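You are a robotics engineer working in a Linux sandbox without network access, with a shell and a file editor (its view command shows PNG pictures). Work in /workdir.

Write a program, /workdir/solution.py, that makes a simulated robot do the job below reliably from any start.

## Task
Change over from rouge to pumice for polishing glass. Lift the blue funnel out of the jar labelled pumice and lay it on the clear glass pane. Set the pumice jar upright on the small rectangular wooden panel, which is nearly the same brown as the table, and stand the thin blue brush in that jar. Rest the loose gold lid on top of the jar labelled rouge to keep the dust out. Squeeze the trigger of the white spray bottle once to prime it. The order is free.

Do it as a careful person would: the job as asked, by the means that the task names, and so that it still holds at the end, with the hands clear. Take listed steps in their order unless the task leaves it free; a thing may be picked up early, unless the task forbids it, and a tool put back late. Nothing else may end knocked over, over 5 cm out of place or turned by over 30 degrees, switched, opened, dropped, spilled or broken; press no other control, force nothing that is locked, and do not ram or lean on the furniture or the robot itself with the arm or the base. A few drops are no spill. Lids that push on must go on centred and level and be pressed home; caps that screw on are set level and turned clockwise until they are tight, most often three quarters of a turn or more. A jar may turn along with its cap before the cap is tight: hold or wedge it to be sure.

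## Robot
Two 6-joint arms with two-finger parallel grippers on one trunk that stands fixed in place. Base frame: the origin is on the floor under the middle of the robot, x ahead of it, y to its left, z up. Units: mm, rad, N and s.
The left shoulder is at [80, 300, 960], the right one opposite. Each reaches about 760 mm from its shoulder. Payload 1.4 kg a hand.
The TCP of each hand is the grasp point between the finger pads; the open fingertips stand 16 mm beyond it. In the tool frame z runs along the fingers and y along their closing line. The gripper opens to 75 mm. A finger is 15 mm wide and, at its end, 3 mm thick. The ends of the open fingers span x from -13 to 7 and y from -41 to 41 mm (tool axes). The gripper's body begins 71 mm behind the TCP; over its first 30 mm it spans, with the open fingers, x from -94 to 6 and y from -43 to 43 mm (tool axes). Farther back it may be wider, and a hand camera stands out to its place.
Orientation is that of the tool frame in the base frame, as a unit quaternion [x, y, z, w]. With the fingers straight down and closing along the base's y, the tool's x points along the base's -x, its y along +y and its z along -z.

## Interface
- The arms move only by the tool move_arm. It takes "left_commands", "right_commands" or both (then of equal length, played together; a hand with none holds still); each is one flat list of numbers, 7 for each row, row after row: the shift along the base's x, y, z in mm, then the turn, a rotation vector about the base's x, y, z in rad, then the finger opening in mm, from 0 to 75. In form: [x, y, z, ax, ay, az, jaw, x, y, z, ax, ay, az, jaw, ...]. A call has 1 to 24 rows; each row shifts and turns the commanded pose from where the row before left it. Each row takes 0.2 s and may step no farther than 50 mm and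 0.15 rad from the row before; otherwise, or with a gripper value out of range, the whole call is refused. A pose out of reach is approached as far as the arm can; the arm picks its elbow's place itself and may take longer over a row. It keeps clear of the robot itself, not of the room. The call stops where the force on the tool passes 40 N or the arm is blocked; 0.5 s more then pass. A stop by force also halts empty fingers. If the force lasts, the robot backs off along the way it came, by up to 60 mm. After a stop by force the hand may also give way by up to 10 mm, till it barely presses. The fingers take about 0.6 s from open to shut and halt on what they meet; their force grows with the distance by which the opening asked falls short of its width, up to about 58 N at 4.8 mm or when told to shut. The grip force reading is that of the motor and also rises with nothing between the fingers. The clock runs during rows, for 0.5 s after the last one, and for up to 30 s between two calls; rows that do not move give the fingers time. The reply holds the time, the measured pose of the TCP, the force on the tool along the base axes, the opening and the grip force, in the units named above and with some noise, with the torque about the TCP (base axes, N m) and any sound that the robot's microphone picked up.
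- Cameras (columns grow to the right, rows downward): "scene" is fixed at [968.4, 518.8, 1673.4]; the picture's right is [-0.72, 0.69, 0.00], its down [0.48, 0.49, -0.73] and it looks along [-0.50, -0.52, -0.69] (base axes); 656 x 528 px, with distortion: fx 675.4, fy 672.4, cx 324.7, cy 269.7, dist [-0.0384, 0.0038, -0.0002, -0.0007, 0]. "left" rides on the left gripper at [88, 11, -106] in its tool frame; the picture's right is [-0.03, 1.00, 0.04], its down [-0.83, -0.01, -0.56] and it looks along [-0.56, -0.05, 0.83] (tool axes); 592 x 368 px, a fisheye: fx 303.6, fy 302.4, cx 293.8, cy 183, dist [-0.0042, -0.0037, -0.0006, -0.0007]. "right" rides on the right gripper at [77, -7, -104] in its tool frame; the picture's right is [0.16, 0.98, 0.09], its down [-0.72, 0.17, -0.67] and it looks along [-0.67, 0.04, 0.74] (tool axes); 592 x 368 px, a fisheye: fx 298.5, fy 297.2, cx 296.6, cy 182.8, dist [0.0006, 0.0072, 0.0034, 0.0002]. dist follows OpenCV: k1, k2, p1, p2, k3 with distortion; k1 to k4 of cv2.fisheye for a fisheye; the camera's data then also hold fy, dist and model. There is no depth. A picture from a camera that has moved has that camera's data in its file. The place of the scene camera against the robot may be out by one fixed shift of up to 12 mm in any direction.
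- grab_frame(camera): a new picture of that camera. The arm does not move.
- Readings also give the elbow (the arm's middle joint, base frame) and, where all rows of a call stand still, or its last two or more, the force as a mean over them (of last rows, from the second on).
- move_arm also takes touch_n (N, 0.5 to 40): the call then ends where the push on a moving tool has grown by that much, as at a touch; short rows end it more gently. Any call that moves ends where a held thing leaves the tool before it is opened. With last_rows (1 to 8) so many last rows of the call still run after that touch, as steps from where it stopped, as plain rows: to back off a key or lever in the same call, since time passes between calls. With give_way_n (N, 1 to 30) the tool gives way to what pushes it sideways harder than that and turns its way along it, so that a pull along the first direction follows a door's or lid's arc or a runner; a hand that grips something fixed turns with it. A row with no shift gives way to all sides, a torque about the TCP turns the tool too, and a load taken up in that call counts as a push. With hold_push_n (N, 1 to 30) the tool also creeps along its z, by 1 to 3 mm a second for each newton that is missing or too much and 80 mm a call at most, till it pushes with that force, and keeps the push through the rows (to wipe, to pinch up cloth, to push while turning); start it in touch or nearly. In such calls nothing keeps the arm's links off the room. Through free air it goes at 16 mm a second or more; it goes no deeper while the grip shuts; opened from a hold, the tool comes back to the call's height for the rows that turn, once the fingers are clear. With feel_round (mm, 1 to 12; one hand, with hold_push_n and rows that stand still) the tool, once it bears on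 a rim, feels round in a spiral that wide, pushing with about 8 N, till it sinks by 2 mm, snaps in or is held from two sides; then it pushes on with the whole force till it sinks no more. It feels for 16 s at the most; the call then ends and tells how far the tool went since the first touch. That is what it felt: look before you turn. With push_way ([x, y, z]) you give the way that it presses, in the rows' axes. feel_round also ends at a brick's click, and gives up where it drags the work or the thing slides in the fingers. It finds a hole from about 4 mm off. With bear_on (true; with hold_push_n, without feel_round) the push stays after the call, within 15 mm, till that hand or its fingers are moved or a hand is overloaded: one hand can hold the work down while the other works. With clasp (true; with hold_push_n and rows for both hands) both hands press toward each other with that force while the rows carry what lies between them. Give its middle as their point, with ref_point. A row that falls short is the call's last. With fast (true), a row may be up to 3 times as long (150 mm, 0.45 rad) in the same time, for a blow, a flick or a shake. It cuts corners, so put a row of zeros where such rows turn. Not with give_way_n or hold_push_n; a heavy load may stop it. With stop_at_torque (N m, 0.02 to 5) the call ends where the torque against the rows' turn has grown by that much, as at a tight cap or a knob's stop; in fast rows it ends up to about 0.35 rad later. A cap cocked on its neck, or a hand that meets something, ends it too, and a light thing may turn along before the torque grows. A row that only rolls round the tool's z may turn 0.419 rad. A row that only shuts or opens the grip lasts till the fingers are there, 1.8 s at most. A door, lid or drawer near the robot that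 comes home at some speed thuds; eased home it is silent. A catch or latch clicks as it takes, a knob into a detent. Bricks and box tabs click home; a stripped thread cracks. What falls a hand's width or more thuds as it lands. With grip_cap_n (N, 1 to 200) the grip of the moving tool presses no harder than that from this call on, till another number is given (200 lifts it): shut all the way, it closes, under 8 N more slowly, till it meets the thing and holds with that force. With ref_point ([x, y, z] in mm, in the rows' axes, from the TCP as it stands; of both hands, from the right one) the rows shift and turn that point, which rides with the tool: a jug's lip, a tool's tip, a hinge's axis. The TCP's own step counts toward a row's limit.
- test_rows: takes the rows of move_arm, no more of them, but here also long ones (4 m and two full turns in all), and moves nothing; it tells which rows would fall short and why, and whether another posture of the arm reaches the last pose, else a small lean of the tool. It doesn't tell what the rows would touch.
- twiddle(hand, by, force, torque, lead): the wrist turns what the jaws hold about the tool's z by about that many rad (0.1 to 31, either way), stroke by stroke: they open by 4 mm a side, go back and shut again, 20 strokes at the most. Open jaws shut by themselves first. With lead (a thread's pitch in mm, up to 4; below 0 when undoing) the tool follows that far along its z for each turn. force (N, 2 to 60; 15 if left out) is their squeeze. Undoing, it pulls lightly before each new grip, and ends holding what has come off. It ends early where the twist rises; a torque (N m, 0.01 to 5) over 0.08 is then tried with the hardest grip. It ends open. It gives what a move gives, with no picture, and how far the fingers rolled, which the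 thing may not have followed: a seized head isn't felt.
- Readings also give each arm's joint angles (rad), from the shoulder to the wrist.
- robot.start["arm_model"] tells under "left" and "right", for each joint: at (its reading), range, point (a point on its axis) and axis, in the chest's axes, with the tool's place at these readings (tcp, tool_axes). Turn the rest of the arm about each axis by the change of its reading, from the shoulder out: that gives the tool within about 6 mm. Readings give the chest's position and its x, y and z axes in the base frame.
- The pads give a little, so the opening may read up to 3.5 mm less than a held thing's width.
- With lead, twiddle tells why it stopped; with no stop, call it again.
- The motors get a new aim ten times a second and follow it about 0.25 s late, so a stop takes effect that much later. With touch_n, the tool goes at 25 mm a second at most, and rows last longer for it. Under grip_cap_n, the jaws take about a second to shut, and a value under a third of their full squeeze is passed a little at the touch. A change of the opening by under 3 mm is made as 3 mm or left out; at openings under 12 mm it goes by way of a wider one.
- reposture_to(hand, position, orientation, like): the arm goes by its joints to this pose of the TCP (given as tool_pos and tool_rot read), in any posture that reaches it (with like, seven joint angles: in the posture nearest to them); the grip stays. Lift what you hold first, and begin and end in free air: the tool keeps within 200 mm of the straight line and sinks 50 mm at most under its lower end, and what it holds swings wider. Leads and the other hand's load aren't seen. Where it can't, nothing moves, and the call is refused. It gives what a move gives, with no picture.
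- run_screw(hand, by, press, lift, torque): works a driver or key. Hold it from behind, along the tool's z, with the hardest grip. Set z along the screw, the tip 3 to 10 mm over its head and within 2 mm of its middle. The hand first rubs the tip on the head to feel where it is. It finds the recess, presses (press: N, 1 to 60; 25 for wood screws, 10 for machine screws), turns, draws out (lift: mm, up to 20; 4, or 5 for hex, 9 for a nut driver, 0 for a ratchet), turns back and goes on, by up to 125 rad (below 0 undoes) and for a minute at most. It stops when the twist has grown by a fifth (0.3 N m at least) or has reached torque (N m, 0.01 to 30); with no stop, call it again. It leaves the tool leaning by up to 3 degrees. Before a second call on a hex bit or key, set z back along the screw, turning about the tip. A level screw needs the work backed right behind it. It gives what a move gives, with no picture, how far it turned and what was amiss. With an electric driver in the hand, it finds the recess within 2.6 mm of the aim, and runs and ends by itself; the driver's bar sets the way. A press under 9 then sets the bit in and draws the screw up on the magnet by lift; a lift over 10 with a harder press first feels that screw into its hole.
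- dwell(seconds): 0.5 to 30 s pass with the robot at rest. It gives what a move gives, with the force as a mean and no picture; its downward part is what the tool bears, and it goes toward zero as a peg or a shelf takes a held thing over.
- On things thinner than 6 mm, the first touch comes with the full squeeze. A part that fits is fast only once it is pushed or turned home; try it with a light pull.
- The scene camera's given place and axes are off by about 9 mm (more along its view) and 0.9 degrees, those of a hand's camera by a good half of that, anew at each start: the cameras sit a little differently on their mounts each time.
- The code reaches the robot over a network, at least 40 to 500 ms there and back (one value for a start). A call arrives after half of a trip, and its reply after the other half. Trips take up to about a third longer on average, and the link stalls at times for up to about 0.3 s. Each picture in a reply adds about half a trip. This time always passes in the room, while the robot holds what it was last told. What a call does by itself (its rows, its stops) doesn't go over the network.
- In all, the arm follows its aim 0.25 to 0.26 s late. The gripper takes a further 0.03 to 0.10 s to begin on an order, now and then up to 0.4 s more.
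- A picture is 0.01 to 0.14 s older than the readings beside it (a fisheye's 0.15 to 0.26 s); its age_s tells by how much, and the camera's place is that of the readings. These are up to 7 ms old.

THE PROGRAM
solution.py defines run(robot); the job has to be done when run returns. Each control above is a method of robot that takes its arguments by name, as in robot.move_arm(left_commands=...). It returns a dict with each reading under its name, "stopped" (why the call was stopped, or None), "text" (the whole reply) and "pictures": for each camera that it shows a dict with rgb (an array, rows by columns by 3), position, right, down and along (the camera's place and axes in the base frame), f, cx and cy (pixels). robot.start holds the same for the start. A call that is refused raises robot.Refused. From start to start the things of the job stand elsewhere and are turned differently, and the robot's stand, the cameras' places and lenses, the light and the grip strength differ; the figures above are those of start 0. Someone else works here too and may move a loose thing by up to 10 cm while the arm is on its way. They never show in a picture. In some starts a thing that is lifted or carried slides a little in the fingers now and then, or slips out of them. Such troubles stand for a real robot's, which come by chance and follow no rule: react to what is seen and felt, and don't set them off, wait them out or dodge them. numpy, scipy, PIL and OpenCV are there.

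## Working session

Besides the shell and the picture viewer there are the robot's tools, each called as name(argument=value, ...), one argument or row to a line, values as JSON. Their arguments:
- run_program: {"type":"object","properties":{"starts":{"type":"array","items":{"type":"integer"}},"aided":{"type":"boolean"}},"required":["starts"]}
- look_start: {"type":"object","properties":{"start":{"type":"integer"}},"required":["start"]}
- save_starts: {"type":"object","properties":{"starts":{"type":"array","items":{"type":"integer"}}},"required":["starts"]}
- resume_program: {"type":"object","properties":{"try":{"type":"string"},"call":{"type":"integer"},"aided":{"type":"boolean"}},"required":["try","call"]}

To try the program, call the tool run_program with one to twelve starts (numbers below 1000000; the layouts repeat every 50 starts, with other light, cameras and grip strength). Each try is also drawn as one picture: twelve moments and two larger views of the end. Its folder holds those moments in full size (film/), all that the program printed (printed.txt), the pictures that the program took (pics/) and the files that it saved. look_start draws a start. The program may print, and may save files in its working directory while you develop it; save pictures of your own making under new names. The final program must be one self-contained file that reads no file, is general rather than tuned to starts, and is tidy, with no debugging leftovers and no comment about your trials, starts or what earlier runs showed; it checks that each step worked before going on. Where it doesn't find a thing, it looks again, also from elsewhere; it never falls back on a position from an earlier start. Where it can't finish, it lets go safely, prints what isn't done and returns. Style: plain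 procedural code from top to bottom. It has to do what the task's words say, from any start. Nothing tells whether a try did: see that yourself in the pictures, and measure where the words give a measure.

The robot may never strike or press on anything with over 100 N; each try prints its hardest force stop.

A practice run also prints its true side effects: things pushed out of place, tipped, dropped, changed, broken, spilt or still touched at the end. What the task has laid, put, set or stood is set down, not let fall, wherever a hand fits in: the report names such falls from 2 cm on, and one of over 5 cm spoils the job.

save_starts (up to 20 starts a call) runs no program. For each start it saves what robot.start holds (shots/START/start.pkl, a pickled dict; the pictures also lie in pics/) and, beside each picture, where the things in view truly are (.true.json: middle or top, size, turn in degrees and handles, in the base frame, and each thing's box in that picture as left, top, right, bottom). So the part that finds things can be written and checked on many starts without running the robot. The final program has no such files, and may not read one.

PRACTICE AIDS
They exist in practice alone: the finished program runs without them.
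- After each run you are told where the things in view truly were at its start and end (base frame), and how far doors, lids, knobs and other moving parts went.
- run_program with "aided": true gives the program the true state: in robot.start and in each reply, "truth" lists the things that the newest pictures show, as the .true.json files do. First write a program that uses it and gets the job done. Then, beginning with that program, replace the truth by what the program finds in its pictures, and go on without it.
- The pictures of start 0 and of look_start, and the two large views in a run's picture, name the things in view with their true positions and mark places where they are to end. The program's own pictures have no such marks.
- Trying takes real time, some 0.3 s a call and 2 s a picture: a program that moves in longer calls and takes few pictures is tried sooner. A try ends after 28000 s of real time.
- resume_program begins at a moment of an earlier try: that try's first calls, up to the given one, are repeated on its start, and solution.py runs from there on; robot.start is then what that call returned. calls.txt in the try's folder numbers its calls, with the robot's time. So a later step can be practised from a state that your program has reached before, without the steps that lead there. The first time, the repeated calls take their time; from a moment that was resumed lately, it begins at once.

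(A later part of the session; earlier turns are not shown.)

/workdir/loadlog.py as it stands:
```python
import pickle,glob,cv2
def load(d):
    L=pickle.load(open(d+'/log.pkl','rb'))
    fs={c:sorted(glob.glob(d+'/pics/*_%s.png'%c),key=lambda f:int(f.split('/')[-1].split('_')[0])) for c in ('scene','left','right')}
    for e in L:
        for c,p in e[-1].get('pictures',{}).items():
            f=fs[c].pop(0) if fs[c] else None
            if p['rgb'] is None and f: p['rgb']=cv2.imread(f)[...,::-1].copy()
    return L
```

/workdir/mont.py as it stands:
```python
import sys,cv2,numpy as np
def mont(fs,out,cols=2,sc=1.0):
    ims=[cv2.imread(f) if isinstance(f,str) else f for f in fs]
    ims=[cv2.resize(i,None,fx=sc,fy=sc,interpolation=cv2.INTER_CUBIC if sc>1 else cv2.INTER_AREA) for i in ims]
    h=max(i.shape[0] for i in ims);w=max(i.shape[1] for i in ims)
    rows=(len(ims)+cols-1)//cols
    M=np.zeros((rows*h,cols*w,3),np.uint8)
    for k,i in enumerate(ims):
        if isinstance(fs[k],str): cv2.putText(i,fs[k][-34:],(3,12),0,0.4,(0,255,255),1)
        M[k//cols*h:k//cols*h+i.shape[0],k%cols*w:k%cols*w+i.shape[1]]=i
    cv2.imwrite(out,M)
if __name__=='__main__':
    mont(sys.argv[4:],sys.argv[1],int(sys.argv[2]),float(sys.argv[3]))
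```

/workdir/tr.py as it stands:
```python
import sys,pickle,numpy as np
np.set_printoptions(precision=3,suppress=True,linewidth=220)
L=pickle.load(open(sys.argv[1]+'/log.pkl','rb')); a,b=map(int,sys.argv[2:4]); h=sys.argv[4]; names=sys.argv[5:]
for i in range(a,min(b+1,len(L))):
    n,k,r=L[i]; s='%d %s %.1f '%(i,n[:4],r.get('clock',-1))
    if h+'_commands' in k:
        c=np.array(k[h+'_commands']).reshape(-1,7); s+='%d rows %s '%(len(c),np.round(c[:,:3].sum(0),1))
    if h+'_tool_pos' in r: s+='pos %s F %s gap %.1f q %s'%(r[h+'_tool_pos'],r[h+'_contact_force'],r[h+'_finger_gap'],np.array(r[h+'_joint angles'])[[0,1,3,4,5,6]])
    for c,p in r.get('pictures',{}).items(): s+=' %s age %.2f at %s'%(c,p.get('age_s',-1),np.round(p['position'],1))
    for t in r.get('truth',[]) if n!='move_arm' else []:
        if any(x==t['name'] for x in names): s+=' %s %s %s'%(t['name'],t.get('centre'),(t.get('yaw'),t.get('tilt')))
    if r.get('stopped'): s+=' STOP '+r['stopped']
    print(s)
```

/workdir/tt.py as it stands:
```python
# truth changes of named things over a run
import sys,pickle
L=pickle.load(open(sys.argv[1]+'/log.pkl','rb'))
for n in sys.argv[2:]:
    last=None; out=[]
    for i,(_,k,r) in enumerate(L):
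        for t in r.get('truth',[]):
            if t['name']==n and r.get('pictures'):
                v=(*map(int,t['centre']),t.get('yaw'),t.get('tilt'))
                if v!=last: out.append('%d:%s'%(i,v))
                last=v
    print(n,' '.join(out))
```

run_program(
  starts=[78,128,101,112,119,127,113,122],
  aided=true,
)

```text
start 78: the program ran to its end; ended at 429 s after 304 calls; force stops 0; side effects: none; picture: runs/022_start78/film.png
truly, at the start (base frame, mm): spray bottle trigger middle [584.0, -344.0, 1114.0], turned to -0.0 degrees (shut 0.0, open 20.0); funnel middle [595.0, -140.0, 977.0], turned -93.0 degrees; spare glass pane middle [732.0, -39.0, 891.0], turned 100.0 degrees; jar of pumice middle [596.0, -130.0, 928.0], turned -93.0 degrees; spare floor panel middle [704.0, 137.0, 894.0], turned 158.0 degrees; art brush middle [486.0, -22.0, 894.0], turned -106.0 degrees; lid middle [446.0, -400.0, 896.0], turned -46.0 degrees; jar of rouge middle [433.0, -205.0, 928.0], turned -39.0 degrees; open tin of wax middle [548.0, 433.0, 899.0], turned -93.0 degrees; spares drawer middle [627.0, 279.0, 750.0], slid to 0.0 (shut 0.0, open 330.0); cloth drawer middle [596.0, -260.0, 750.0], slid to 0.0 (shut 0.0, open 330.0); spray bottle middle [612.0, -367.0, 1024.0], turned -41.0 degrees; brass title plate middle [753.0, 342.0, 891.0], turned -96.0 degrees; fifty-two millimetre spare pulley middle [787.0, 495.0, 901.0], turned -87.0 degrees; rubber stamp middle [708.0, -491.0, 928.0], turned -139.0 degrees
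truly, at the end (base frame, mm): spray bottle trigger middle [581.0, -342.0, 1114.0], turned to -0.0 degrees (shut 0.0, open 20.0); funnel middle [738.0, -48.0, 956.0], turned -75.0 degrees; spare glass pane middle [732.0, -39.0, 891.0], turned 100.0 degrees; jar of pumice middle [710.0, 136.0, 938.0], turned -62.0 degrees; spare floor panel middle [704.0, 136.0, 894.0], turned 158.0 degrees; art brush middle [734.0, 130.0, 1005.0], turned 166.0 degrees; lid middle [433.0, -204.0, 966.0], turned -16.0 degrees; jar of rouge middle [433.0, -204.0, 928.0], turned -41.0 degrees; open tin of wax middle [548.0, 433.0, 899.0], turned -93.0 degrees; spray bottle middle [609.0, -366.0, 1024.0], turned -40.0 degrees
truly, parts that move: spray bottle trigger turns from 0 (shut) to 20 (open) degrees: -0 at the start, -0 to 20 on the way, -0 at the end; spares drawer slides from 0 (shut) to 330 (open) mm: 0 at the start, 0 to 0 on the way, 0 at the end; cloth drawer slides from 0 (shut) to 330 (open) mm: 0 at the start, 0 to 0 on the way, 0 at the end; stop button slides from 0 (shut) to 4 (open) mm: -0 at the start, -0 to -0 on the way, -0 at the end; start button slides from 0 (shut) to 4 (open) mm: -0 at the start, -0 to -0 on the way, -0 at the end; speed dial turns from 0 (shut) to 90 (open) degrees: 0 at the start, 0 to 0 on the way, 0 at the end; zero button slides from 0 (shut) to 4 (open) mm: -0 at the start, -0 to -0 on the way, -0 at the end; mains switch turns from 0 (shut) to 48 (open) degrees: 48 at the start, 48 to 48 on the way, 48 at the end

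start 128: the program ran to its end; ended at 393 s after 241 calls; force stops 0; side effects: none; picture: runs/022_start128/film.png
truly, at the start (base frame, mm): spray bottle trigger middle [584.0, -344.0, 1114.0], turned to -0.0 degrees (shut 0.0, open 20.0); funnel middle [595.0, -140.0, 977.0], turned -93.0 degrees; spare glass pane middle [732.0, -39.0, 891.0], turned 100.0 degrees; jar of pumice middle [596.0, -130.0, 928.0], turned -93.0 degrees; spare floor panel middle [704.0, 137.0, 894.0], turned 158.0 degrees; art brush middle [486.0, -22.0, 894.0], turned -106.0 degrees; lid middle [446.0, -400.0, 896.0], turned -46.0 degrees; jar of rouge middle [433.0, -205.0, 928.0], turned -39.0 degrees; open tin of wax middle [548.0, 433.0, 899.0], turned -93.0 degrees; spares drawer middle [627.0, 279.0, 750.0], slid to 0.0 (shut 0.0, open 330.0); cloth drawer middle [596.0, -260.0, 750.0], slid to 0.0 (shut 0.0, open 330.0); spray bottle middle [612.0, -367.0, 1024.0], turned -41.0 degrees; brass title plate middle [753.0, 342.0, 891.0], turned -96.0 degrees; fifty-two millimetre spare pulley middle [787.0, 495.0, 901.0], turned -87.0 degrees; rubber stamp middle [708.0, -491.0, 928.0], turned -139.0 degrees
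truly, at the end (base frame, mm): spray bottle trigger middle [582.0, -340.0, 1114.0], turned to -0.0 degrees (shut 0.0, open 20.0); funnel middle [738.0, -48.0, 956.0], turned -74.0 degrees; spare glass pane middle [732.0, -39.0, 891.0], turned 100.0 degrees; jar of pumice middle [706.0, 138.0, 938.0], turned -59.0 degrees; spare floor panel middle [705.0, 136.0, 894.0], turned 158.0 degrees; art brush middle [729.0, 129.0, 1005.0], turned 164.0 degrees; lid middle [432.0, -206.0, 966.0], turned -16.0 degrees; jar of rouge middle [432.0, -206.0, 928.0], turned -39.0 degrees; open tin of wax middle [548.0, 433.0, 899.0], turned -93.0 degrees; spray bottle middle [609.0, -365.0, 1024.0], turned -42.0 degrees
truly, parts that move: spray bottle trigger turns from 0 (shut) to 20 (open) degrees: -0 at the start, -0 to 20 on the way, -0 at the end; spares drawer slides from 0 (shut) to 330 (open) mm: 0 at the start, 0 to 0 on the way, 0 at the end; cloth drawer slides from 0 (shut) to 330 (open) mm: 0 at the start, 0 to 0 on the way, 0 at the end; stop button slides from 0 (shut) to 4 (open) mm: -0 at the start, -0 to -0 on the way, -0 at the end; start button slides from 0 (shut) to 4 (open) mm: -0 at the start, -0 to -0 on the way, -0 at the end; speed dial turns from 0 (shut) to 90 (open) degrees: 0 at the start, 0 to 0 on the way, 0 at the end; zero button slides from 0 (shut) to 4 (open) mm: -0 at the start, -0 to -0 on the way, -0 at the end; mains switch turns from 0 (shut) to 48 (open) degrees: 48 at the start, 48 to 48 on the way, 48 at the end

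start 101: the program ran to its end; ended at 1283 s after 450 calls; force stops 0; side effects: none; picture: runs/022_start101/film.png
truly, at the start (base frame, mm): spray bottle trigger middle [547.0, -173.0, 1102.0], turned to -0.0 degrees (shut 0.0, open 20.0); funnel middle [544.0, 49.0, 966.0], turned -96.0 degrees; spare glass pane middle [698.0, 145.0, 880.0], turned -9.0 degrees; jar of pumice middle [545.0, 59.0, 916.0], turned -96.0 degrees; spare floor panel middle [521.0, 193.0, 882.0], turned -81.0 degrees; art brush middle [420.0, 175.0, 882.0], turned -104.0 degrees; lid middle [402.0, -210.0, 885.0], turned -78.0 degrees; jar of rouge middle [463.0, -90.0, 916.0], turned -126.0 degrees; spares drawer middle [599.0, 466.0, 738.0], slid to 0.0 (shut 0.0, open 330.0); open tin of wax middle [528.0, 625.0, 887.0], turned -96.0 degrees; spray bottle middle [566.0, -205.0, 1012.0], turned -59.0 degrees; rubber stamp middle [616.0, -311.0, 916.0], turned -117.0 degrees
truly, at the end (base frame, mm): spray bottle trigger middle [546.0, -175.0, 1102.0], turned to -0.0 degrees (shut 0.0, open 20.0); funnel middle [703.0, 133.0, 945.0], turned -84.0 degrees; spare glass pane middle [698.0, 145.0, 880.0], turned -9.0 degrees; jar of pumice middle [527.0, 193.0, 926.0], turned -83.0 degrees; spare floor panel middle [521.0, 193.0, 882.0], turned -81.0 degrees; art brush middle [187.0, 103.0, 51.0], turned -98.0 degrees; lid middle [461.0, -90.0, 954.0], turned -66.0 degrees; jar of rouge middle [461.0, -90.0, 916.0], turned -126.0 degrees; spray bottle middle [565.0, -206.0, 1012.0], turned -58.0 degrees; open tin of wax middle [528.0, 625.0, 887.0], turned -96.0 degrees; rubber stamp middle [616.0, -311.0, 916.0], turned -117.0 degrees
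truly, parts that move: spray bottle trigger turns from 0 (shut) to 20 (open) degrees: -0 at the start, -0 to 20 on the way, -0 at the end; spares drawer slides from 0 (shut) to 330 (open) mm: 0 at the start, 0 to 0 on the way, 0 at the end; cloth drawer slides from 0 (shut) to 330 (open) mm: 0 at the start, 0 to 0 on the way, 0 at the end; model lamp switch turns from 0 (shut) to 48 (open) degrees: 48 at the start, 48 to 48 on the way, 48 at the end; zero button slides from 0 (shut) to 4 (open) mm: -0 at the start, -0 to -0 on the way, -0 at the end; speed dial turns from 0 (shut) to 90 (open) degrees: 0 at the start, 0 to 0 on the way, 0 at the end; stop button slides from 0 (shut) to 4 (open) mm: -0 at the start, -0 to -0 on the way, -0 at the end; start button slides from 0 (shut) to 4 (open) mm: -0 at the start, -0 to -0 on the way, -0 at the end
the brush is not found
the brush is not found
the brush is not found
the brush is not found
the brush is not found
the brush is not found
Not done: stand the brush in the pumice jar

start 112: the program ran to its end; ended at 299 s after 203 calls; force stops 0; side effects: none; picture: runs/022_start112/film.png
truly, at the start (base frame, mm): spray bottle trigger middle [600.0, -46.0, 1109.0], turned to -0.0 degrees (shut 0.0, open 20.0); funnel middle [606.0, 151.0, 972.0], turned -83.0 degrees; spare glass pane middle [817.0, 203.0, 886.0], turned -154.0 degrees; jar of pumice middle [605.0, 161.0, 923.0], turned -83.0 degrees; spare floor panel middle [640.0, 373.0, 889.0], turned 25.0 degrees; art brush middle [463.0, 245.0, 888.0], turned 109.0 degrees; lid middle [524.0, -138.0, 891.0], turned -130.0 degrees; jar of rouge middle [522.0, 2.0, 923.0], turned -163.0 degrees; spray bottle middle [614.0,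 -80.0, 1018.0], turned -68.0 degrees; rubber stamp middle [774.0, -284.0, 923.0], turned -79.0 degrees; spares drawer middle [566.0, 569.0, 745.0], slid to 0.0 (shut 0.0, open 330.0); cloth drawer middle [628.0, 32.0, 745.0], slid to 0.0 (shut 0.0, open 330.0); open tin of wax middle [461.0, 708.0, 894.0], turned -83.0 degrees; index card middle [845.0, -275.0, 885.0], turned -83.0 degrees
truly, at the end (base frame, mm): spray bottle trigger middle [600.0, -45.0, 1109.0], turned to -0.0 degrees (shut 0.0, open 20.0); funnel middle [803.0, 196.0, 951.0], turned -85.0 degrees; spare glass pane middle [817.0, 203.0, 886.0], turned -154.0 degrees; jar of pumice middle [643.0, 373.0, 933.0], turned -62.0 degrees; spare floor panel middle [640.0, 373.0, 889.0], turned 25.0 degrees; art brush middle [668.0, 372.0, 999.0], turned -178.0 degrees; lid middle [519.0, 0.0, 961.0], turned -117.0 degrees; jar of rouge middle [519.0, 0.0, 923.0], turned -163.0 degrees; open tin of wax middle [461.0, 708.0, 894.0], turned -83.0 degrees
truly, parts that move: spray bottle trigger turns from 0 (shut) to 20 (open) degrees: -0 at the start, -0 to 20 on the way, -0 at the end; spares drawer slides from 0 (shut) to 330 (open) mm: 0 at the start, 0 to 0 on the way, 0 at the end; cloth drawer slides from 0 (shut) to 330 (open) mm: 0 at the start, 0 to 0 on the way, 0 at the end; stop button slides from 0 (shut) to 4 (open) mm: -0 at the start, -0 to -0 on the way, -0 at the end; speed dial turns from 0 (shut) to 90 (open) degrees: 0 at the start, 0 to 0 on the way, 0 at the end; start button slides from 0 (shut) to 4 (open) mm: -0 at the start, -0 to -0 on the way, -0 at the end; mains switch turns from 0 (shut) to 48 (open) degrees: 48 at the start, 48 to 48 on the way, 48 at the end; drill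 clutch switch turns from 0 (shut) to 48 (open) degrees: -0 at the start, -0 to -0 on the way, -0 at the end

start 119: the program ran to its end; ended at 309 s after 195 calls; force stops 0; side effects: none; picture: runs/022_start119/film.png
truly, at the start (base frame, mm): spray bottle trigger middle [592.0, -165.0, 1112.0], turned to -0.0 degrees (shut 0.0, open 20.0); funnel middle [547.0, 58.0, 975.0], turned -89.0 degrees; spare glass pane middle [709.0, 87.0, 889.0], turned -118.0 degrees; jar of pumice middle [547.0, 68.0, 926.0], turned -89.0 degrees; spare floor panel middle [602.0, 242.0, 892.0], turned -177.0 degrees; art brush middle [466.0, 80.0, 892.0], turned 87.0 degrees; lid middle [433.0, -202.0, 894.0], turned -66.0 degrees; jar of rouge middle [487.0, -120.0, 926.0], turned 38.0 degrees; spares drawer middle [548.0, 478.0, 748.0], slid to 0.0 (shut 0.0, open 330.0); spray bottle middle [618.0, -192.0, 1022.0], turned -46.0 degrees; rubber stamp middle [654.0, -377.0, 926.0], turned -52.0 degrees; open tin of wax middle [457.0, 626.0, 897.0], turned -89.0 degrees; cloth drawer middle [557.0, -62.0, 748.0], slid to 0.0 (shut 0.0, open 330.0); sponge middle [663.0, -91.0, 903.0]; brass title plate middle [669.0, 550.0, 889.0], turned -92.0 degrees; index card middle [743.0, -389.0, 888.0], turned -89.0 degrees
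truly, at the end (base frame, mm): spray bottle trigger middle [591.0, -164.0, 1112.0], turned to -0.0 degrees (shut 0.0, open 20.0); funnel middle [712.0, 75.0, 954.0], turned -83.0 degrees; spare glass pane middle [709.0, 87.0, 889.0], turned -118.0 degrees; jar of pumice middle [607.0, 242.0, 936.0], turned -74.0 degrees; spare floor panel middle [602.0, 242.0, 892.0], turned -177.0 degrees; art brush middle [633.0, 239.0, 1003.0], turned -6.0 degrees; lid middle [485.0, -121.0, 964.0], turned -58.0 degrees; jar of rouge middle [485.0, -121.0, 926.0], turned 38.0 degrees; open tin of wax middle [457.0, 626.0, 897.0], turned -89.0 degrees
truly, parts that move: spray bottle trigger turns from 0 (shut) to 20 (open) degrees: -0 at the start, -0 to 20 on the way, -0 at the end; spares drawer slides from 0 (shut) to 330 (open) mm: 0 at the start, 0 to 0 on the way, 0 at the end; cloth drawer slides from 0 (shut) to 330 (open) mm: 0 at the start, 0 to 0 on the way, 0 at the end; model lamp switch turns from 0 (shut) to 48 (open) degrees: 48 at the start, 48 to 48 on the way, 48 at the end; zero button slides from 0 (shut) to 4 (open) mm: -0 at the start, -0 to -0 on the way, -0 at the end; speed dial turns from 0 (shut) to 90 (open) degrees: 0 at the start, 0 to 0 on the way, 0 at the end; stop button slides from 0 (shut) to 4 (open) mm: -0 at the start, -0 to -0 on the way, -0 at the end; start button slides from 0 (shut) to 4 (open) mm: -0 at the start, -0 to -0 on the way, -0 at the end

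start 127: the program ran to its end; ended at 321 s after 223 calls; force stops 0; side effects: none; picture: runs/022_start127/film.png
truly, at the start (base frame, mm): spray bottle trigger middle [521.0, -137.0, 1110.0], turned to -0.0 degrees (shut 0.0, open 20.0); funnel middle [576.0, 54.0, 973.0], turned -92.0 degrees; spare glass pane middle [794.0, 66.0, 887.0], turned -54.0 degrees; jar of pumice middle [577.0, 64.0, 924.0], turned -92.0 degrees; spare floor panel middle [662.0, 313.0, 890.0], turned -25.0 degrees; art brush middle [475.0, 179.0, 890.0], turned -119.0 degrees; lid middle [451.0, -218.0, 892.0], turned -149.0 degrees; jar of rouge middle [443.0, 11.0, 924.0], turned -25.0 degrees; spray bottle middle [551.0, -158.0, 1020.0], turned -35.0 degrees; rubber stamp middle [607.0, -335.0, 924.0], turned -138.0 degrees; spares drawer middle [600.0, 473.0, 746.0], slid to 0.0 (shut 0.0, open 330.0); cloth drawer middle [579.0, -67.0, 746.0], slid to 0.0 (shut 0.0, open 330.0); open tin of wax middle [517.0, 626.0, 895.0], turned -92.0 degrees; sponge middle [680.0, -142.0, 901.0]
truly, at the end (base frame, mm): spray bottle trigger middle [518.0, -135.0, 1110.0], turned to -0.0 degrees (shut 0.0, open 20.0); funnel middle [784.0, 58.0, 952.0], turned -92.0 degrees; spare glass pane middle [794.0, 66.0, 887.0], turned -54.0 degrees; jar of pumice middle [664.0, 314.0, 934.0], turned -66.0 degrees; spare floor panel middle [662.0, 313.0, 890.0], turned -25.0 degrees; art brush middle [689.0, 312.0, 1001.0], turned -180.0 degrees; lid middle [438.0, 7.0, 962.0], turned -120.0 degrees; jar of rouge middle [438.0, 7.0, 924.0], turned -25.0 degrees; open tin of wax middle [517.0, 626.0, 895.0], turned -92.0 degrees; spray bottle middle [547.0, -157.0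, 1020.0], turned -36.0 degrees; rubber stamp middle [607.0, -335.0, 924.0], turned -138.0 degrees
truly, parts that move: spray bottle trigger turns from 0 (shut) to 20 (open) degrees: -0 at the start, -0 to 20 on the way, -0 at the end; spares drawer slides from 0 (shut) to 330 (open) mm: 0 at the start, 0 to 0 on the way, 0 at the end; cloth drawer slides from 0 (shut) to 330 (open) mm: 0 at the start, 0 to 0 on the way, 0 at the end; model lamp switch turns from 0 (shut) to 48 (open) degrees: 48 at the start, 48 to 48 on the way, 48 at the end; zero button slides from 0 (shut) to 4 (open) mm: -0 at the start, -0 to -0 on the way, -0 at the end; speed dial turns from 0 (shut) to 90 (open) degrees: 0 at the start, 0 to 0 on the way, 0 at the end; stop button slides from 0 (shut) to 4 (open) mm: -0 at the start, -0 to -0 on the way, -0 at the end; start button slides from 0 (shut) to 4 (open) mm: -0 at the start, -0 to -0 on the way, -0 at the end

start 113: the program ran to its end; ended at 350 s after 248 calls; force stops 0; side effects: none; picture: runs/022_start113/film.png
truly, at the start (base frame, mm): spray bottle trigger middle [599.0, -289.0, 1106.0], turned to -0.0 degrees (shut 0.0, open 20.0); funnel middle [573.0, 2.0, 970.0], turned -90.0 degrees; spare glass pane middle [759.0, 146.0, 884.0], turned -103.0 degrees; jar of pumice middle [573.0, 12.0, 920.0], turned -90.0 degrees; spare floor panel middle [626.0, 269.0, 886.0], turned -154.0 degrees; art brush middle [435.0, 143.0, 886.0], turned -104.0 degrees; lid middle [466.0, -265.0, 889.0], turned -140.0 degrees; jar of rouge middle [458.0, -27.0, 920.0], turned 155.0 degrees; spray bottle middle [615.0, -322.0, 1016.0], turned -64.0 degrees; spares drawer middle [579.0, 422.0, 742.0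], slid to 0.0 (shut 0.0, open 330.0); open tin of wax middle [490.0, 571.0, 891.0], turned -90.0 degrees; cloth drawer middle [581.0, -118.0, 742.0], slid to 0.0 (shut 0.0, open 330.0); rubber stamp middle [670.0, -440.0, 920.0], turned -105.0 degrees; sponge middle [690.0, -126.0, 897.0]; brass title plate middle [700.0, 492.0, 884.0], turned -93.0 degrees
truly, at the end (base frame, mm): spray bottle trigger middle [598.0, -288.0, 1106.0], turned to -0.0 degrees (shut 0.0, open 20.0); funnel middle [764.0, 134.0, 949.0], turned -73.0 degrees; spare glass pane middle [759.0, 146.0, 884.0], turned -103.0 degrees; jar of pumice middle [633.0, 269.0, 930.0], turned -63.0 degrees; spare floor panel middle [626.0, 269.0, 886.0], turned -154.0 degrees; art brush middle [658.0, 270.0, 997.0], turned 180.0 degrees; lid middle [457.0, -27.0, 958.0], turned -116.0 degrees; jar of rouge middle [457.0, -27.0, 920.0], turned 154.0 degrees; open tin of wax middle [490.0, 571.0, 891.0], turned -90.0 degrees; spray bottle middle [614.0, -321.0, 1016.0], turned -64.0 degrees
truly, parts that move: spray bottle trigger turns from 0 (shut) to 20 (open) degrees: -0 at the start, -0 to 20 on the way, -0 at the end; spares drawer slides from 0 (shut) to 330 (open) mm: 0 at the start, 0 to 0 on the way, 0 at the end; cloth drawer slides from 0 (shut) to 330 (open) mm: 0 at the start, 0 to 0 on the way, 0 at the end; zero button slides from 0 (shut) to 4 (open) mm: -0 at the start, -0 to -0 on the way, -0 at the end; model lamp switch turns from 0 (shut) to 48 (open) degrees: 48 at the start, 48 to 48 on the way, 48 at the end; speed dial turns from 0 (shut) to 90 (open) degrees: 0 at the start, 0 to 0 on the way, 0 at the end; stop button slides from 0 (shut) to 4 (open) mm: -0 at the start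, -0 to -0 on the way, -0 at the end; start button slides from 0 (shut) to 4 (open) mm: -0 at the start, -0 to -0 on the way, -0 at the end

start 122: the program ran to its end; ended at 366 s after 228 calls; force stops 0; side effects: none; picture: runs/022_start122/film.png
truly, at the start (base frame, mm): spray bottle trigger middle [582.0, -238.0, 1099.0], turned to -0.0 degrees (shut 0.0, open 20.0); funnel middle [545.0, 50.0, 963.0], turned -88.0 degrees; spare glass pane middle [708.0, 27.0, 877.0], turned -15.0 degrees; jar of pumice middle [545.0, 60.0, 913.0], turned -88.0 degrees; spare floor panel middle [622.0, 216.0, 879.0], turned 175.0 degrees; art brush middle [530.0, 335.0, 879.0], turned 7.0 degrees; lid middle [441.0, -227.0, 882.0], turned -137.0 degrees; jar of rouge middle [405.0, -34.0, 913.0], turned -101.0 degrees; spray bottle middle [561.0, -268.0, 1009.0], turned -125.0 degrees; spares drawer middle [536.0, 470.0, 735.0], slid to 0.0 (shut 0.0, open 330.0); open tin of wax middle [442.0, 616.0, 884.0], turned -88.0 degrees; cloth drawer middle [558.0, -70.0, 735.0], slid to 0.0 (shut 0.0, open 330.0); rubber stamp middle [676.0, -360.0, 913.0], turned -112.0 degrees; brass title plate middle [655.0, 545.0, 877.0], turned -91.0 degrees
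truly, at the end (base frame, mm): spray bottle trigger middle [581.0, -238.0, 1099.0], turned to -0.0 degrees (shut 0.0, open 20.0); funnel middle [708.0, 14.0, 942.0], turned -96.0 degrees; spare glass pane middle [708.0, 27.0, 877.0], turned -15.0 degrees; jar of pumice middle [626.0, 215.0, 923.0], turned -70.0 degrees; spare floor panel middle [622.0, 216.0, 879.0], turned 175.0 degrees; art brush middle [652.0, 210.0, 989.0], turned -10.0 degrees; lid middle [403.0, -36.0, 951.0], turned -110.0 degrees; jar of rouge middle [403.0, -36.0, 913.0], turned -101.0 degrees; spray bottle middle [561.0, -268.0, 1009.0], turned -124.0 degrees; open tin of wax middle [442.0, 616.0, 884.0], turned -88.0 degrees
truly, parts that move: spray bottle trigger turns from 0 (shut) to 20 (open) degrees: -0 at the start, -0 to 20 on the way, -0 at the end; spares drawer slides from 0 (shut) to 330 (open) mm: 0 at the start, 0 to 0 on the way, 0 at the end; cloth drawer slides from 0 (shut) to 330 (open) mm: 0 at the start, 0 to 0 on the way, 0 at the end; model lamp switch turns from 0 (shut) to 48 (open) degrees: 48 at the start, 48 to 48 on the way, 48 at the end; zero button slides from 0 (shut) to 4 (open) mm: -0 at the start, -0 to -0 on the way, -0 at the end; speed dial turns from 0 (shut) to 90 (open) degrees: 0 at the start, 0 to 0 on the way, 0 at the end; stop button slides from 0 (shut) to 4 (open) mm: -0 at the start, -0 to -0 on the way, -0 at the end; start button slides from 0 (shut) to 4 (open) mm: -0 at the start, -0 to -0 on the way, -0 at the end
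```

```bash
cd /workdir; python3 tt.py runs/022_start101 "art brush" | head -20; grep -n "grip brush" runs/022_start101/dbg.txt | head -3; awk '/grip pumice/{f=1} f' runs/022_start101/dbg.txt | cut -c1-220 | head -40
```

```text
art brush 0:(420, 175, 882, -104.0, 0) 185:(552, 190, 1096, 171.0, 79) 189:(547, 191, 1101, 168.0, 72) 193:(546, 191, 1104, 168.0, 67) 216:(187, 103, 51, -98.0, 36)
65:167 grip brush 0.05 left [-0.24 0.35 1.5 1.2 0.02 -1.6]
130 grip pumice jar 0.14 left [-0.50 0.43 1.5 0.27 0.05 -0.04]
      saw PUMICE JAR 0.28 [544.4 61.3 -0.00], play [2.8 0.2 0.2 -0.0 0.2 0.0 -0.80]
      saw PUMICE JAR 0.24 [544.2 61.9 -0.02], play [1.4 -0.2 0.1 -0.2 0.1 -0.5 -0.30]
140 shut pumice jar 54.50
143 line up pumice jar [-24.0 135.1 1.7 -0.00 -0.01 0.24]
      saw PUMICE JAR 0.08 [33.5 -0.25 27.7], PANEL 0.22 [521.0 196.0 0.22], play [-1.9 0.4 -0.0 0.1 0.3 -0.0 0.30]
      saw PUMICE JAR 0.05 [33.9 -0.22 27.8], PANEL 0.33 [520.9 196.0 0.22]
147 line up pumice jar [5.1 1.4 3.5 -0.03 -0.08 0.01]
      saw PUMICE JAR 0.05 [34.1 -0.35 29.9], PANEL 0.23 [521.0 195.6 0.23], play [-1.8 0.5 0.0 0.1 0.1 -0.0 0.60]
      saw PUMICE JAR 0.13 [34.3 -0.38 29.0], PANEL 0.32 [520.8 195.7 0.23]
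152 line up pumice jar [-0.60 -0.57 2.2 0.02 0.02 -0.01]
164 lower [10.5 9.3 6.0 4.0 1.0 -1.1 -1.4 -1.3 -1.5]
164 seated pumice jar -1.52
      saw PUMICE JAR 0.22 [524.5 195.9 9.3], play [1.8 -0.1 0.2 -0.2 0.0 -0.3 -0.10]
167 in place pumice jar [3.5 0.92 -0.95] 0.02
167 grip brush 0.05 left [-0.24 0.35 1.5 1.2 0.02 -1.6]
      saw BRUSH 0.29 [419.5 177.6 4.6], play [0.3 0.0 -0.2 -0.8 0.5 0.1 -0.00]
      saw BRUSH 0.22 [419.6 177.7 4.5], play [-0.2 0.1 -0.1 -0.8 0.4 0.2 -0.10]
179 lower [10.5 8.0 5.7 2.6 0.21 -0.11 -0.19 -0.51]
180 shut brush 6.90
182 line up brush [124.6 13.1 150.0 0.79 -1.3 -1.3]
      saw BRUSH 0.19 [-0.91 0.19 11.8], PUMICE JAR 0.00 [524.8 196.1 9.7], play [-0.1 0.1 0.0 0.0 -0.0 -0.1 0.20]
      saw BRUSH -0.11 [-0.91 0.19 11.8], PUMICE JAR 0.35 [524.8 196.2 9.5]
187 line up brush [-2.6 -0.59 -6.6 0.04 0.13 -0.00]
      saw BRUSH 0.13 [-1.1 0.32 11.9], PUMICE JAR 0.00 [524.8 196.2 9.5], play [-0.6 -0.1 -0.1 -0.1 0.1 -0.1 -0.20]
      saw BRUSH -0.12 [-1.1 0.32 11.9], PUMICE JAR 0.34 [524.7 196.2 9.5]
191 line up brush [1.1 -1.7 -10.5 0.03 0.10 -0.00]
      saw BRUSH 0.17 [-0.59 0.35 11.1], PUMICE JAR 0.00 [524.7 196.2 9.5], play [-0.3 -0.2 -0.1 -0.0 0.0 0.0 -0.50]
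      saw BRUSH -0.10 [-0.59 0.35 11.1], PUMICE JAR 0.34 [524.6 196.2 9.4]
195 line up brush [2.8 -1.7 -14.0 0.02 0.06 -0.00]
210 lower [14.9 13.9 11.3 9.3 9.5 8.3 8.2 6.5 4.9 4.8 2.8 0.50 -2.7]
210 seated brush -2.66
      saw BRUSH -0.17 [533.0 194.3 121.9]
218 in place brush [-9.6 2.1 -3.0] 0.16
      saw brush -0.17
222 in place funnel [3.3 -2.1 -0.00] 0.01
225 found brush 0 [533.0 194.3 121.9]
234 found brush 0 [533.0 194.3 121.9]
259 found brush 0 [533.0 194.3 121.9]
259 trouble the brush is not found
```

View /workdir/runs/022_start101/film.png

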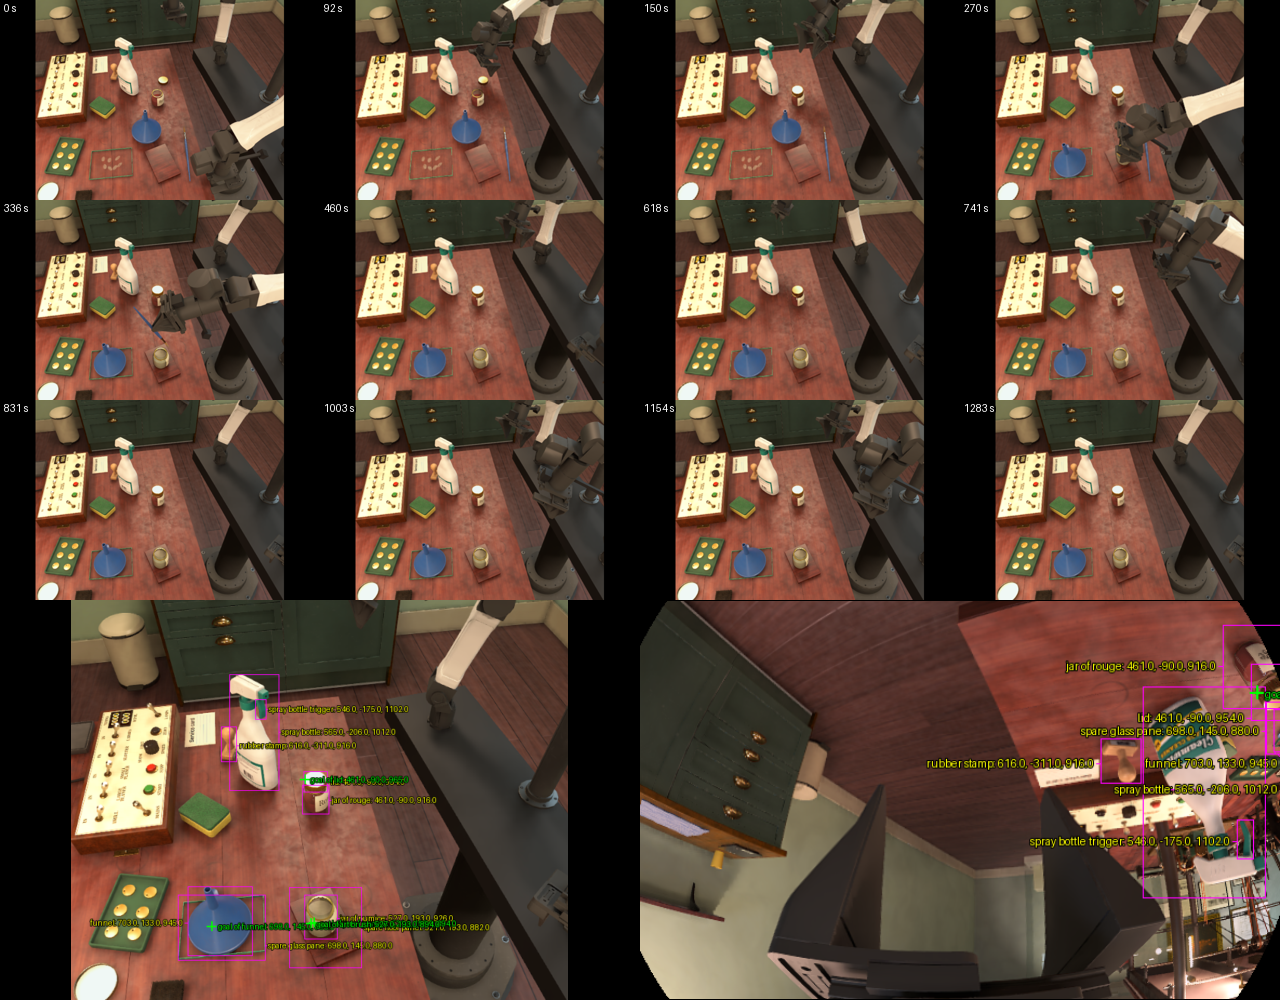

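```bash
cd /workdir && cat ov.py | head -30; python3 ov.py runs/022_start101 185,186,187,193,194,195 1.0; ls -t v | head -3
```

```text
# python3 ov.py run_dir calls [scale [crop]] : overlays of the belief after each of those pictures -> v/a.png
import sys,pickle,numpy as np,cv2
from types import SimpleNamespace as NS
from mont import mont
from loadlog import load
d=sys.argv[1]; sc=float(sys.argv[3]) if len(sys.argv)>3 else 1; crop=len(sys.argv)>4
M={}; exec(open(d+'/solution.py').read(),M); L=load(d); S=pickle.load(open(d+'/snaps.pkl','rb')); w=M['wake'](NS(start=L[0][2])); ims=[]
for i in map(int,sys.argv[2].split(',')):
    r=L[i][2]; c=list(r['pictures'])[0]; p=M['take_picture'](w,c,r)
    im=cv2.resize(r['pictures'][c]['rgb'][...,::-1],None,fx=sc,fy=sc,interpolation=cv2.INTER_CUBIC)
    if i in S:
        s=S[i]; x=s['x']; w.belief=(x.copy(),w.belief[1]); w.known,w.held=s['known'],s['held']; p.joints,p.plays,p.gaps=s['joints'],s['plays'],s['gaps']
        for n in list(w.known):
            l=M['outline'](p,M['SHAPES'][n].edges,M['seen_from'](w,x,p,n),M['hidden_part'](w,x,p,n))
            for a in l.pixels[::1 if sc>1.4 else 2]: cv2.circle(im,((a+.5)*sc*8-4).astype(int),4,(0,255,0),-1,cv2.LINE_AA,3)
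    if c!='scene':
        im=im[::-1,::-1].copy()
        if crop: im=im[int(110*sc):,int(150*sc):int(440*sc)].copy()
    cv2.putText(im,str(i),(4,18),0,.6,(0,255,255),2); ims.append(im)
mont(ims,'v/a.png',max(1,min(len(ims),int(1900//ims[0].shape[1]))))
a.png
o2.txt
o1.txt
```

```bash
cd /workdir && mkdir -p v && cp v/a.png v/b101.png && python3 tr.py runs/022_start101 180 216 left "art brush" | cut -c1-200 | head -40
```

```text
180 move 316.0 3 rows [0. 0. 0.] pos [416.7, 169.8, 897.6] F [1.3, 0.1, 6.5] gap 6.9 q [0.241 0.344 1.756 0.934 1.587 1.585]
181 move 317.7 4 rows [ 0.  0. 50.] pos [417.1, 169.6, 927.5] F [-3.2, 0.3, -2.0] gap 6.9 q [0.241 0.335 1.644 1.072 1.587 1.587]
182 move 318.9 2 rows [-0.6  0.2 19.7] pos [417.3, 170.4, 947.2] F [-2.5, 0.9, -4.0] gap 6.9 q [0.239 0.312 1.595 1.129 1.587 1.583]
183 move 324.6 24 rows [ 99.8  10.3 174. ] pos [519.4, 181.5, 1125.5] F [2.3, -1.1, 1.8] gap 6.9 q [ 0.25  -0.079  1.88   0.014  1.616  0.199]
184 move 326.5 5 rows [5.5 6.1 6.3] pos [524.6, 186.9, 1131.8] F [3.4, -0.9, 1.3] gap 6.9 q [ 0.253 -0.106  2.021 -0.255  1.62   0.028]
185 grab -1.0  left age 0.18 at [ 416.4  212.7 1062.6] art brush [552.0, 190.0, 1096.0] (171.0, 79)
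186 grab -1.0  scene age 0.12 at [ 621.1  575.1 1666.8] art brush [552.0, 190.0, 1096.0] (171.0, 79)
187 grab -1.0  right age 0.21 at [ 141.9 -354.7 1175.2] art brush [552.0, 190.0, 1096.0] (171.0, 79)
188 move 331.3 6 rows [ 2.6 -0.8 -0.5] pos [524.0, 187.5, 1135.2] F [-4.1, 0.8, -3.0] gap 6.9 q [ 0.251 -0.075  1.861  0.002  1.616  0.023]
189 grab -1.0  left age 0.19 at [ 408.5  215.6 1080.8] art brush [547.0, 191.0, 1101.0] (168.0, 72)
190 grab -1.0  scene age 0.09 at [ 621.1  575.1 1666.8] art brush [547.0, 191.0, 1101.0] (168.0, 72)
191 grab -1.0  right age 0.19 at [ 141.9 -354.7 1175.2] art brush [547.0, 191.0, 1101.0] (168.0, 72)
192 move 335.2 2 rows [ 0.9 -1.3  1.2] pos [525.5, 186.9, 1137.9] F [-3.0, 2.3, -2.7] gap 6.9 q [ 0.251 -0.035  1.744  0.155  1.616  0.024]
193 grab -1.0  left age 0.17 at [ 405.8  215.7 1093. ] art brush [546.0, 191.0, 1104.0] (168.0, 67)
194 grab -1.0  scene age 0.08 at [ 621.1  575.1 1666.8] art brush [546.0, 191.0, 1104.0] (168.0, 67)
195 grab -1.0  right age 0.22 at [ 141.9 -354.7 1175.2] art brush [546.0, 191.0, 1104.0] (168.0, 67)
196 move 339.1 2 rows [  2.8  -1.7 -14. ] pos [528.1, 183.9, 1123.1] F [0.2, 0.7, 0.0] gap 6.9 q [0.258 0.012 1.693 0.236 1.616 0.021]
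197 move 340.6 3 rows [ -6.9   2.6 -44.2] pos [523.5, 185.1, 1073.6] F [5.3, -1.8, 3.2] gap 6.9 q [ 0.258 -0.003  1.899  0.052  1.621  0.019]
198 move 341.9 2 rows [-10.6   3.1 -27.8] pos [513.7, 188.9, 1049.9] F [5.6, -1.7, 2.8] gap 6.9 q [ 0.257 -0.04   2.047 -0.084  1.623  0.028]
199 move 342.9 1 rows [-0.7 -0.3 -2.5] pos [513.0, 188.4, 1049.0] F [3.8, 0.4, 2.1] gap 6.9 q [ 0.258 -0.042  2.059 -0.099  1.623  0.028]
200 move 343.9 1 rows [-0.4  0.  -2.5] pos [512.6, 188.4, 1046.4] F [3.3, -0.5, 1.9] gap 6.9 q [ 0.258 -0.042  2.07  -0.11   1.623  0.028]
201 move 344.9 1 rows [-0.1  0.  -2.5] pos [511.4, 188.1, 1044.4] F [2.7, 0.0, 2.7] gap 6.9 q [ 0.26  -0.044  2.08  -0.117  1.625  0.028]
202 move 346.0 1 rows [ 0.6  0.2 -2.5] pos [512.2, 187.9, 1044.8] F [2.1, -0.4, 3.4] gap 6.9 q [ 0.26  -0.044  2.086 -0.131  1.625  0.028]
203 move 347.0 1 rows [ 0.   0.3 -2.5] pos [512.2, 188.7, 1043.6] F [1.8, -0.6, 2.5] gap 6.9 q [ 0.257 -0.044  2.091 -0.14   1.623  0.028]
204 move 348.0 1 rows [ 0.  -0.1 -2.5] pos [512.7, 188.9, 1043.6] F [0.4, -1.1, 3.6] gap 6.9 q [ 0.257 -0.044  2.098 -0.154  1.623  0.028]
205 move 349.2 1 rows [ 0.  -0.  -2.5] pos [512.4, 189.3, 1041.9] F [1.6, -1.3, 2.3] gap 6.9 q [ 0.257 -0.044  2.107 -0.164  1.623  0.028]
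206 move 350.2 1 rows [-0.2 -0.4 -2.5] pos [512.1, 189.3, 1040.3] F [0.8, -0.1, 2.3] gap 6.9 q [ 0.257 -0.044  2.115 -0.173  1.623  0.028]
207 move 351.2 1 rows [-0.1 -0.4 -2.5] pos [512.5, 187.7, 1040.3] F [-1.0, 0.7, 4.4] gap 6.9 q [ 0.26  -0.044  2.121 -0.187  1.625  0.028]
208 move 352.3 1 rows [-0.4  0.5 -2.5] pos [511.8, 188.2, 1038.4] F [0.5, 0.4, 5.0] gap 6.9 q [ 0.258 -0.044  2.133 -0.202  1.625  0.028]
209 move 353.3 1 rows [-0.   0.2 -2.5] pos [511.5, 188.7, 1036.1] F [-1.9, 0.9, 3.3] gap 6.9 q [ 0.258 -0.044  2.143 -0.213  1.623  0.028]
210 move 354.3 1 rows [ 0.1 -0.  -2.5] pos [512.1, 188.5, 1032.9] F [-1.1, 0.5, 2.1] gap 6.9 q [ 0.258 -0.037  2.147 -0.222  1.625  0.028]
211 move 355.9 3 rows [0. 0. 0.] pos [511.3, 188.9, 1030.3] F [-1.4, 1.0, 2.3] gap 32.7 q [ 0.258 -0.038  2.154 -0.225  1.625  0.028]
212 move 357.6 4 rows [-44.2   9.7  31.3] pos [470.3, 198.5, 1053.3] F [3.7, -1.1, 1.5] gap 32.7 q [ 0.262 -0.222  2.204 -0.075  1.628  0.028]
213 move 358.6 1 rows [-2.9  0.1  7.9] pos [467.8, 198.9, 1061.2] F [3.1, -0.9, 0.4] gap 32.7 q [ 0.264 -0.243  2.201 -0.068  1.628  0.028]
214 move 364.3 24 rows [-172.5  183.5   58.5] pos [294.0, 380.9, 1114.4] F [0.7, -1.6, -3.2] gap 32.7 q [-0.328 -0.284  1.555  1.333  1.576  0.   ]
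215 move 365.8 3 rows [-25.3   2.2   7.3] pos [268.4, 382.8, 1122.4] F [0.7, -1.2, -2.5] gap 32.7 q [-0.377 -0.293  1.503  1.449  1.571  0.   ]
216 grab -1.0  scene age 0.10 at [ 621.1  575.1 1666.8] art brush [187.0, 103.0, 51.0] (-98.0, 36)
```

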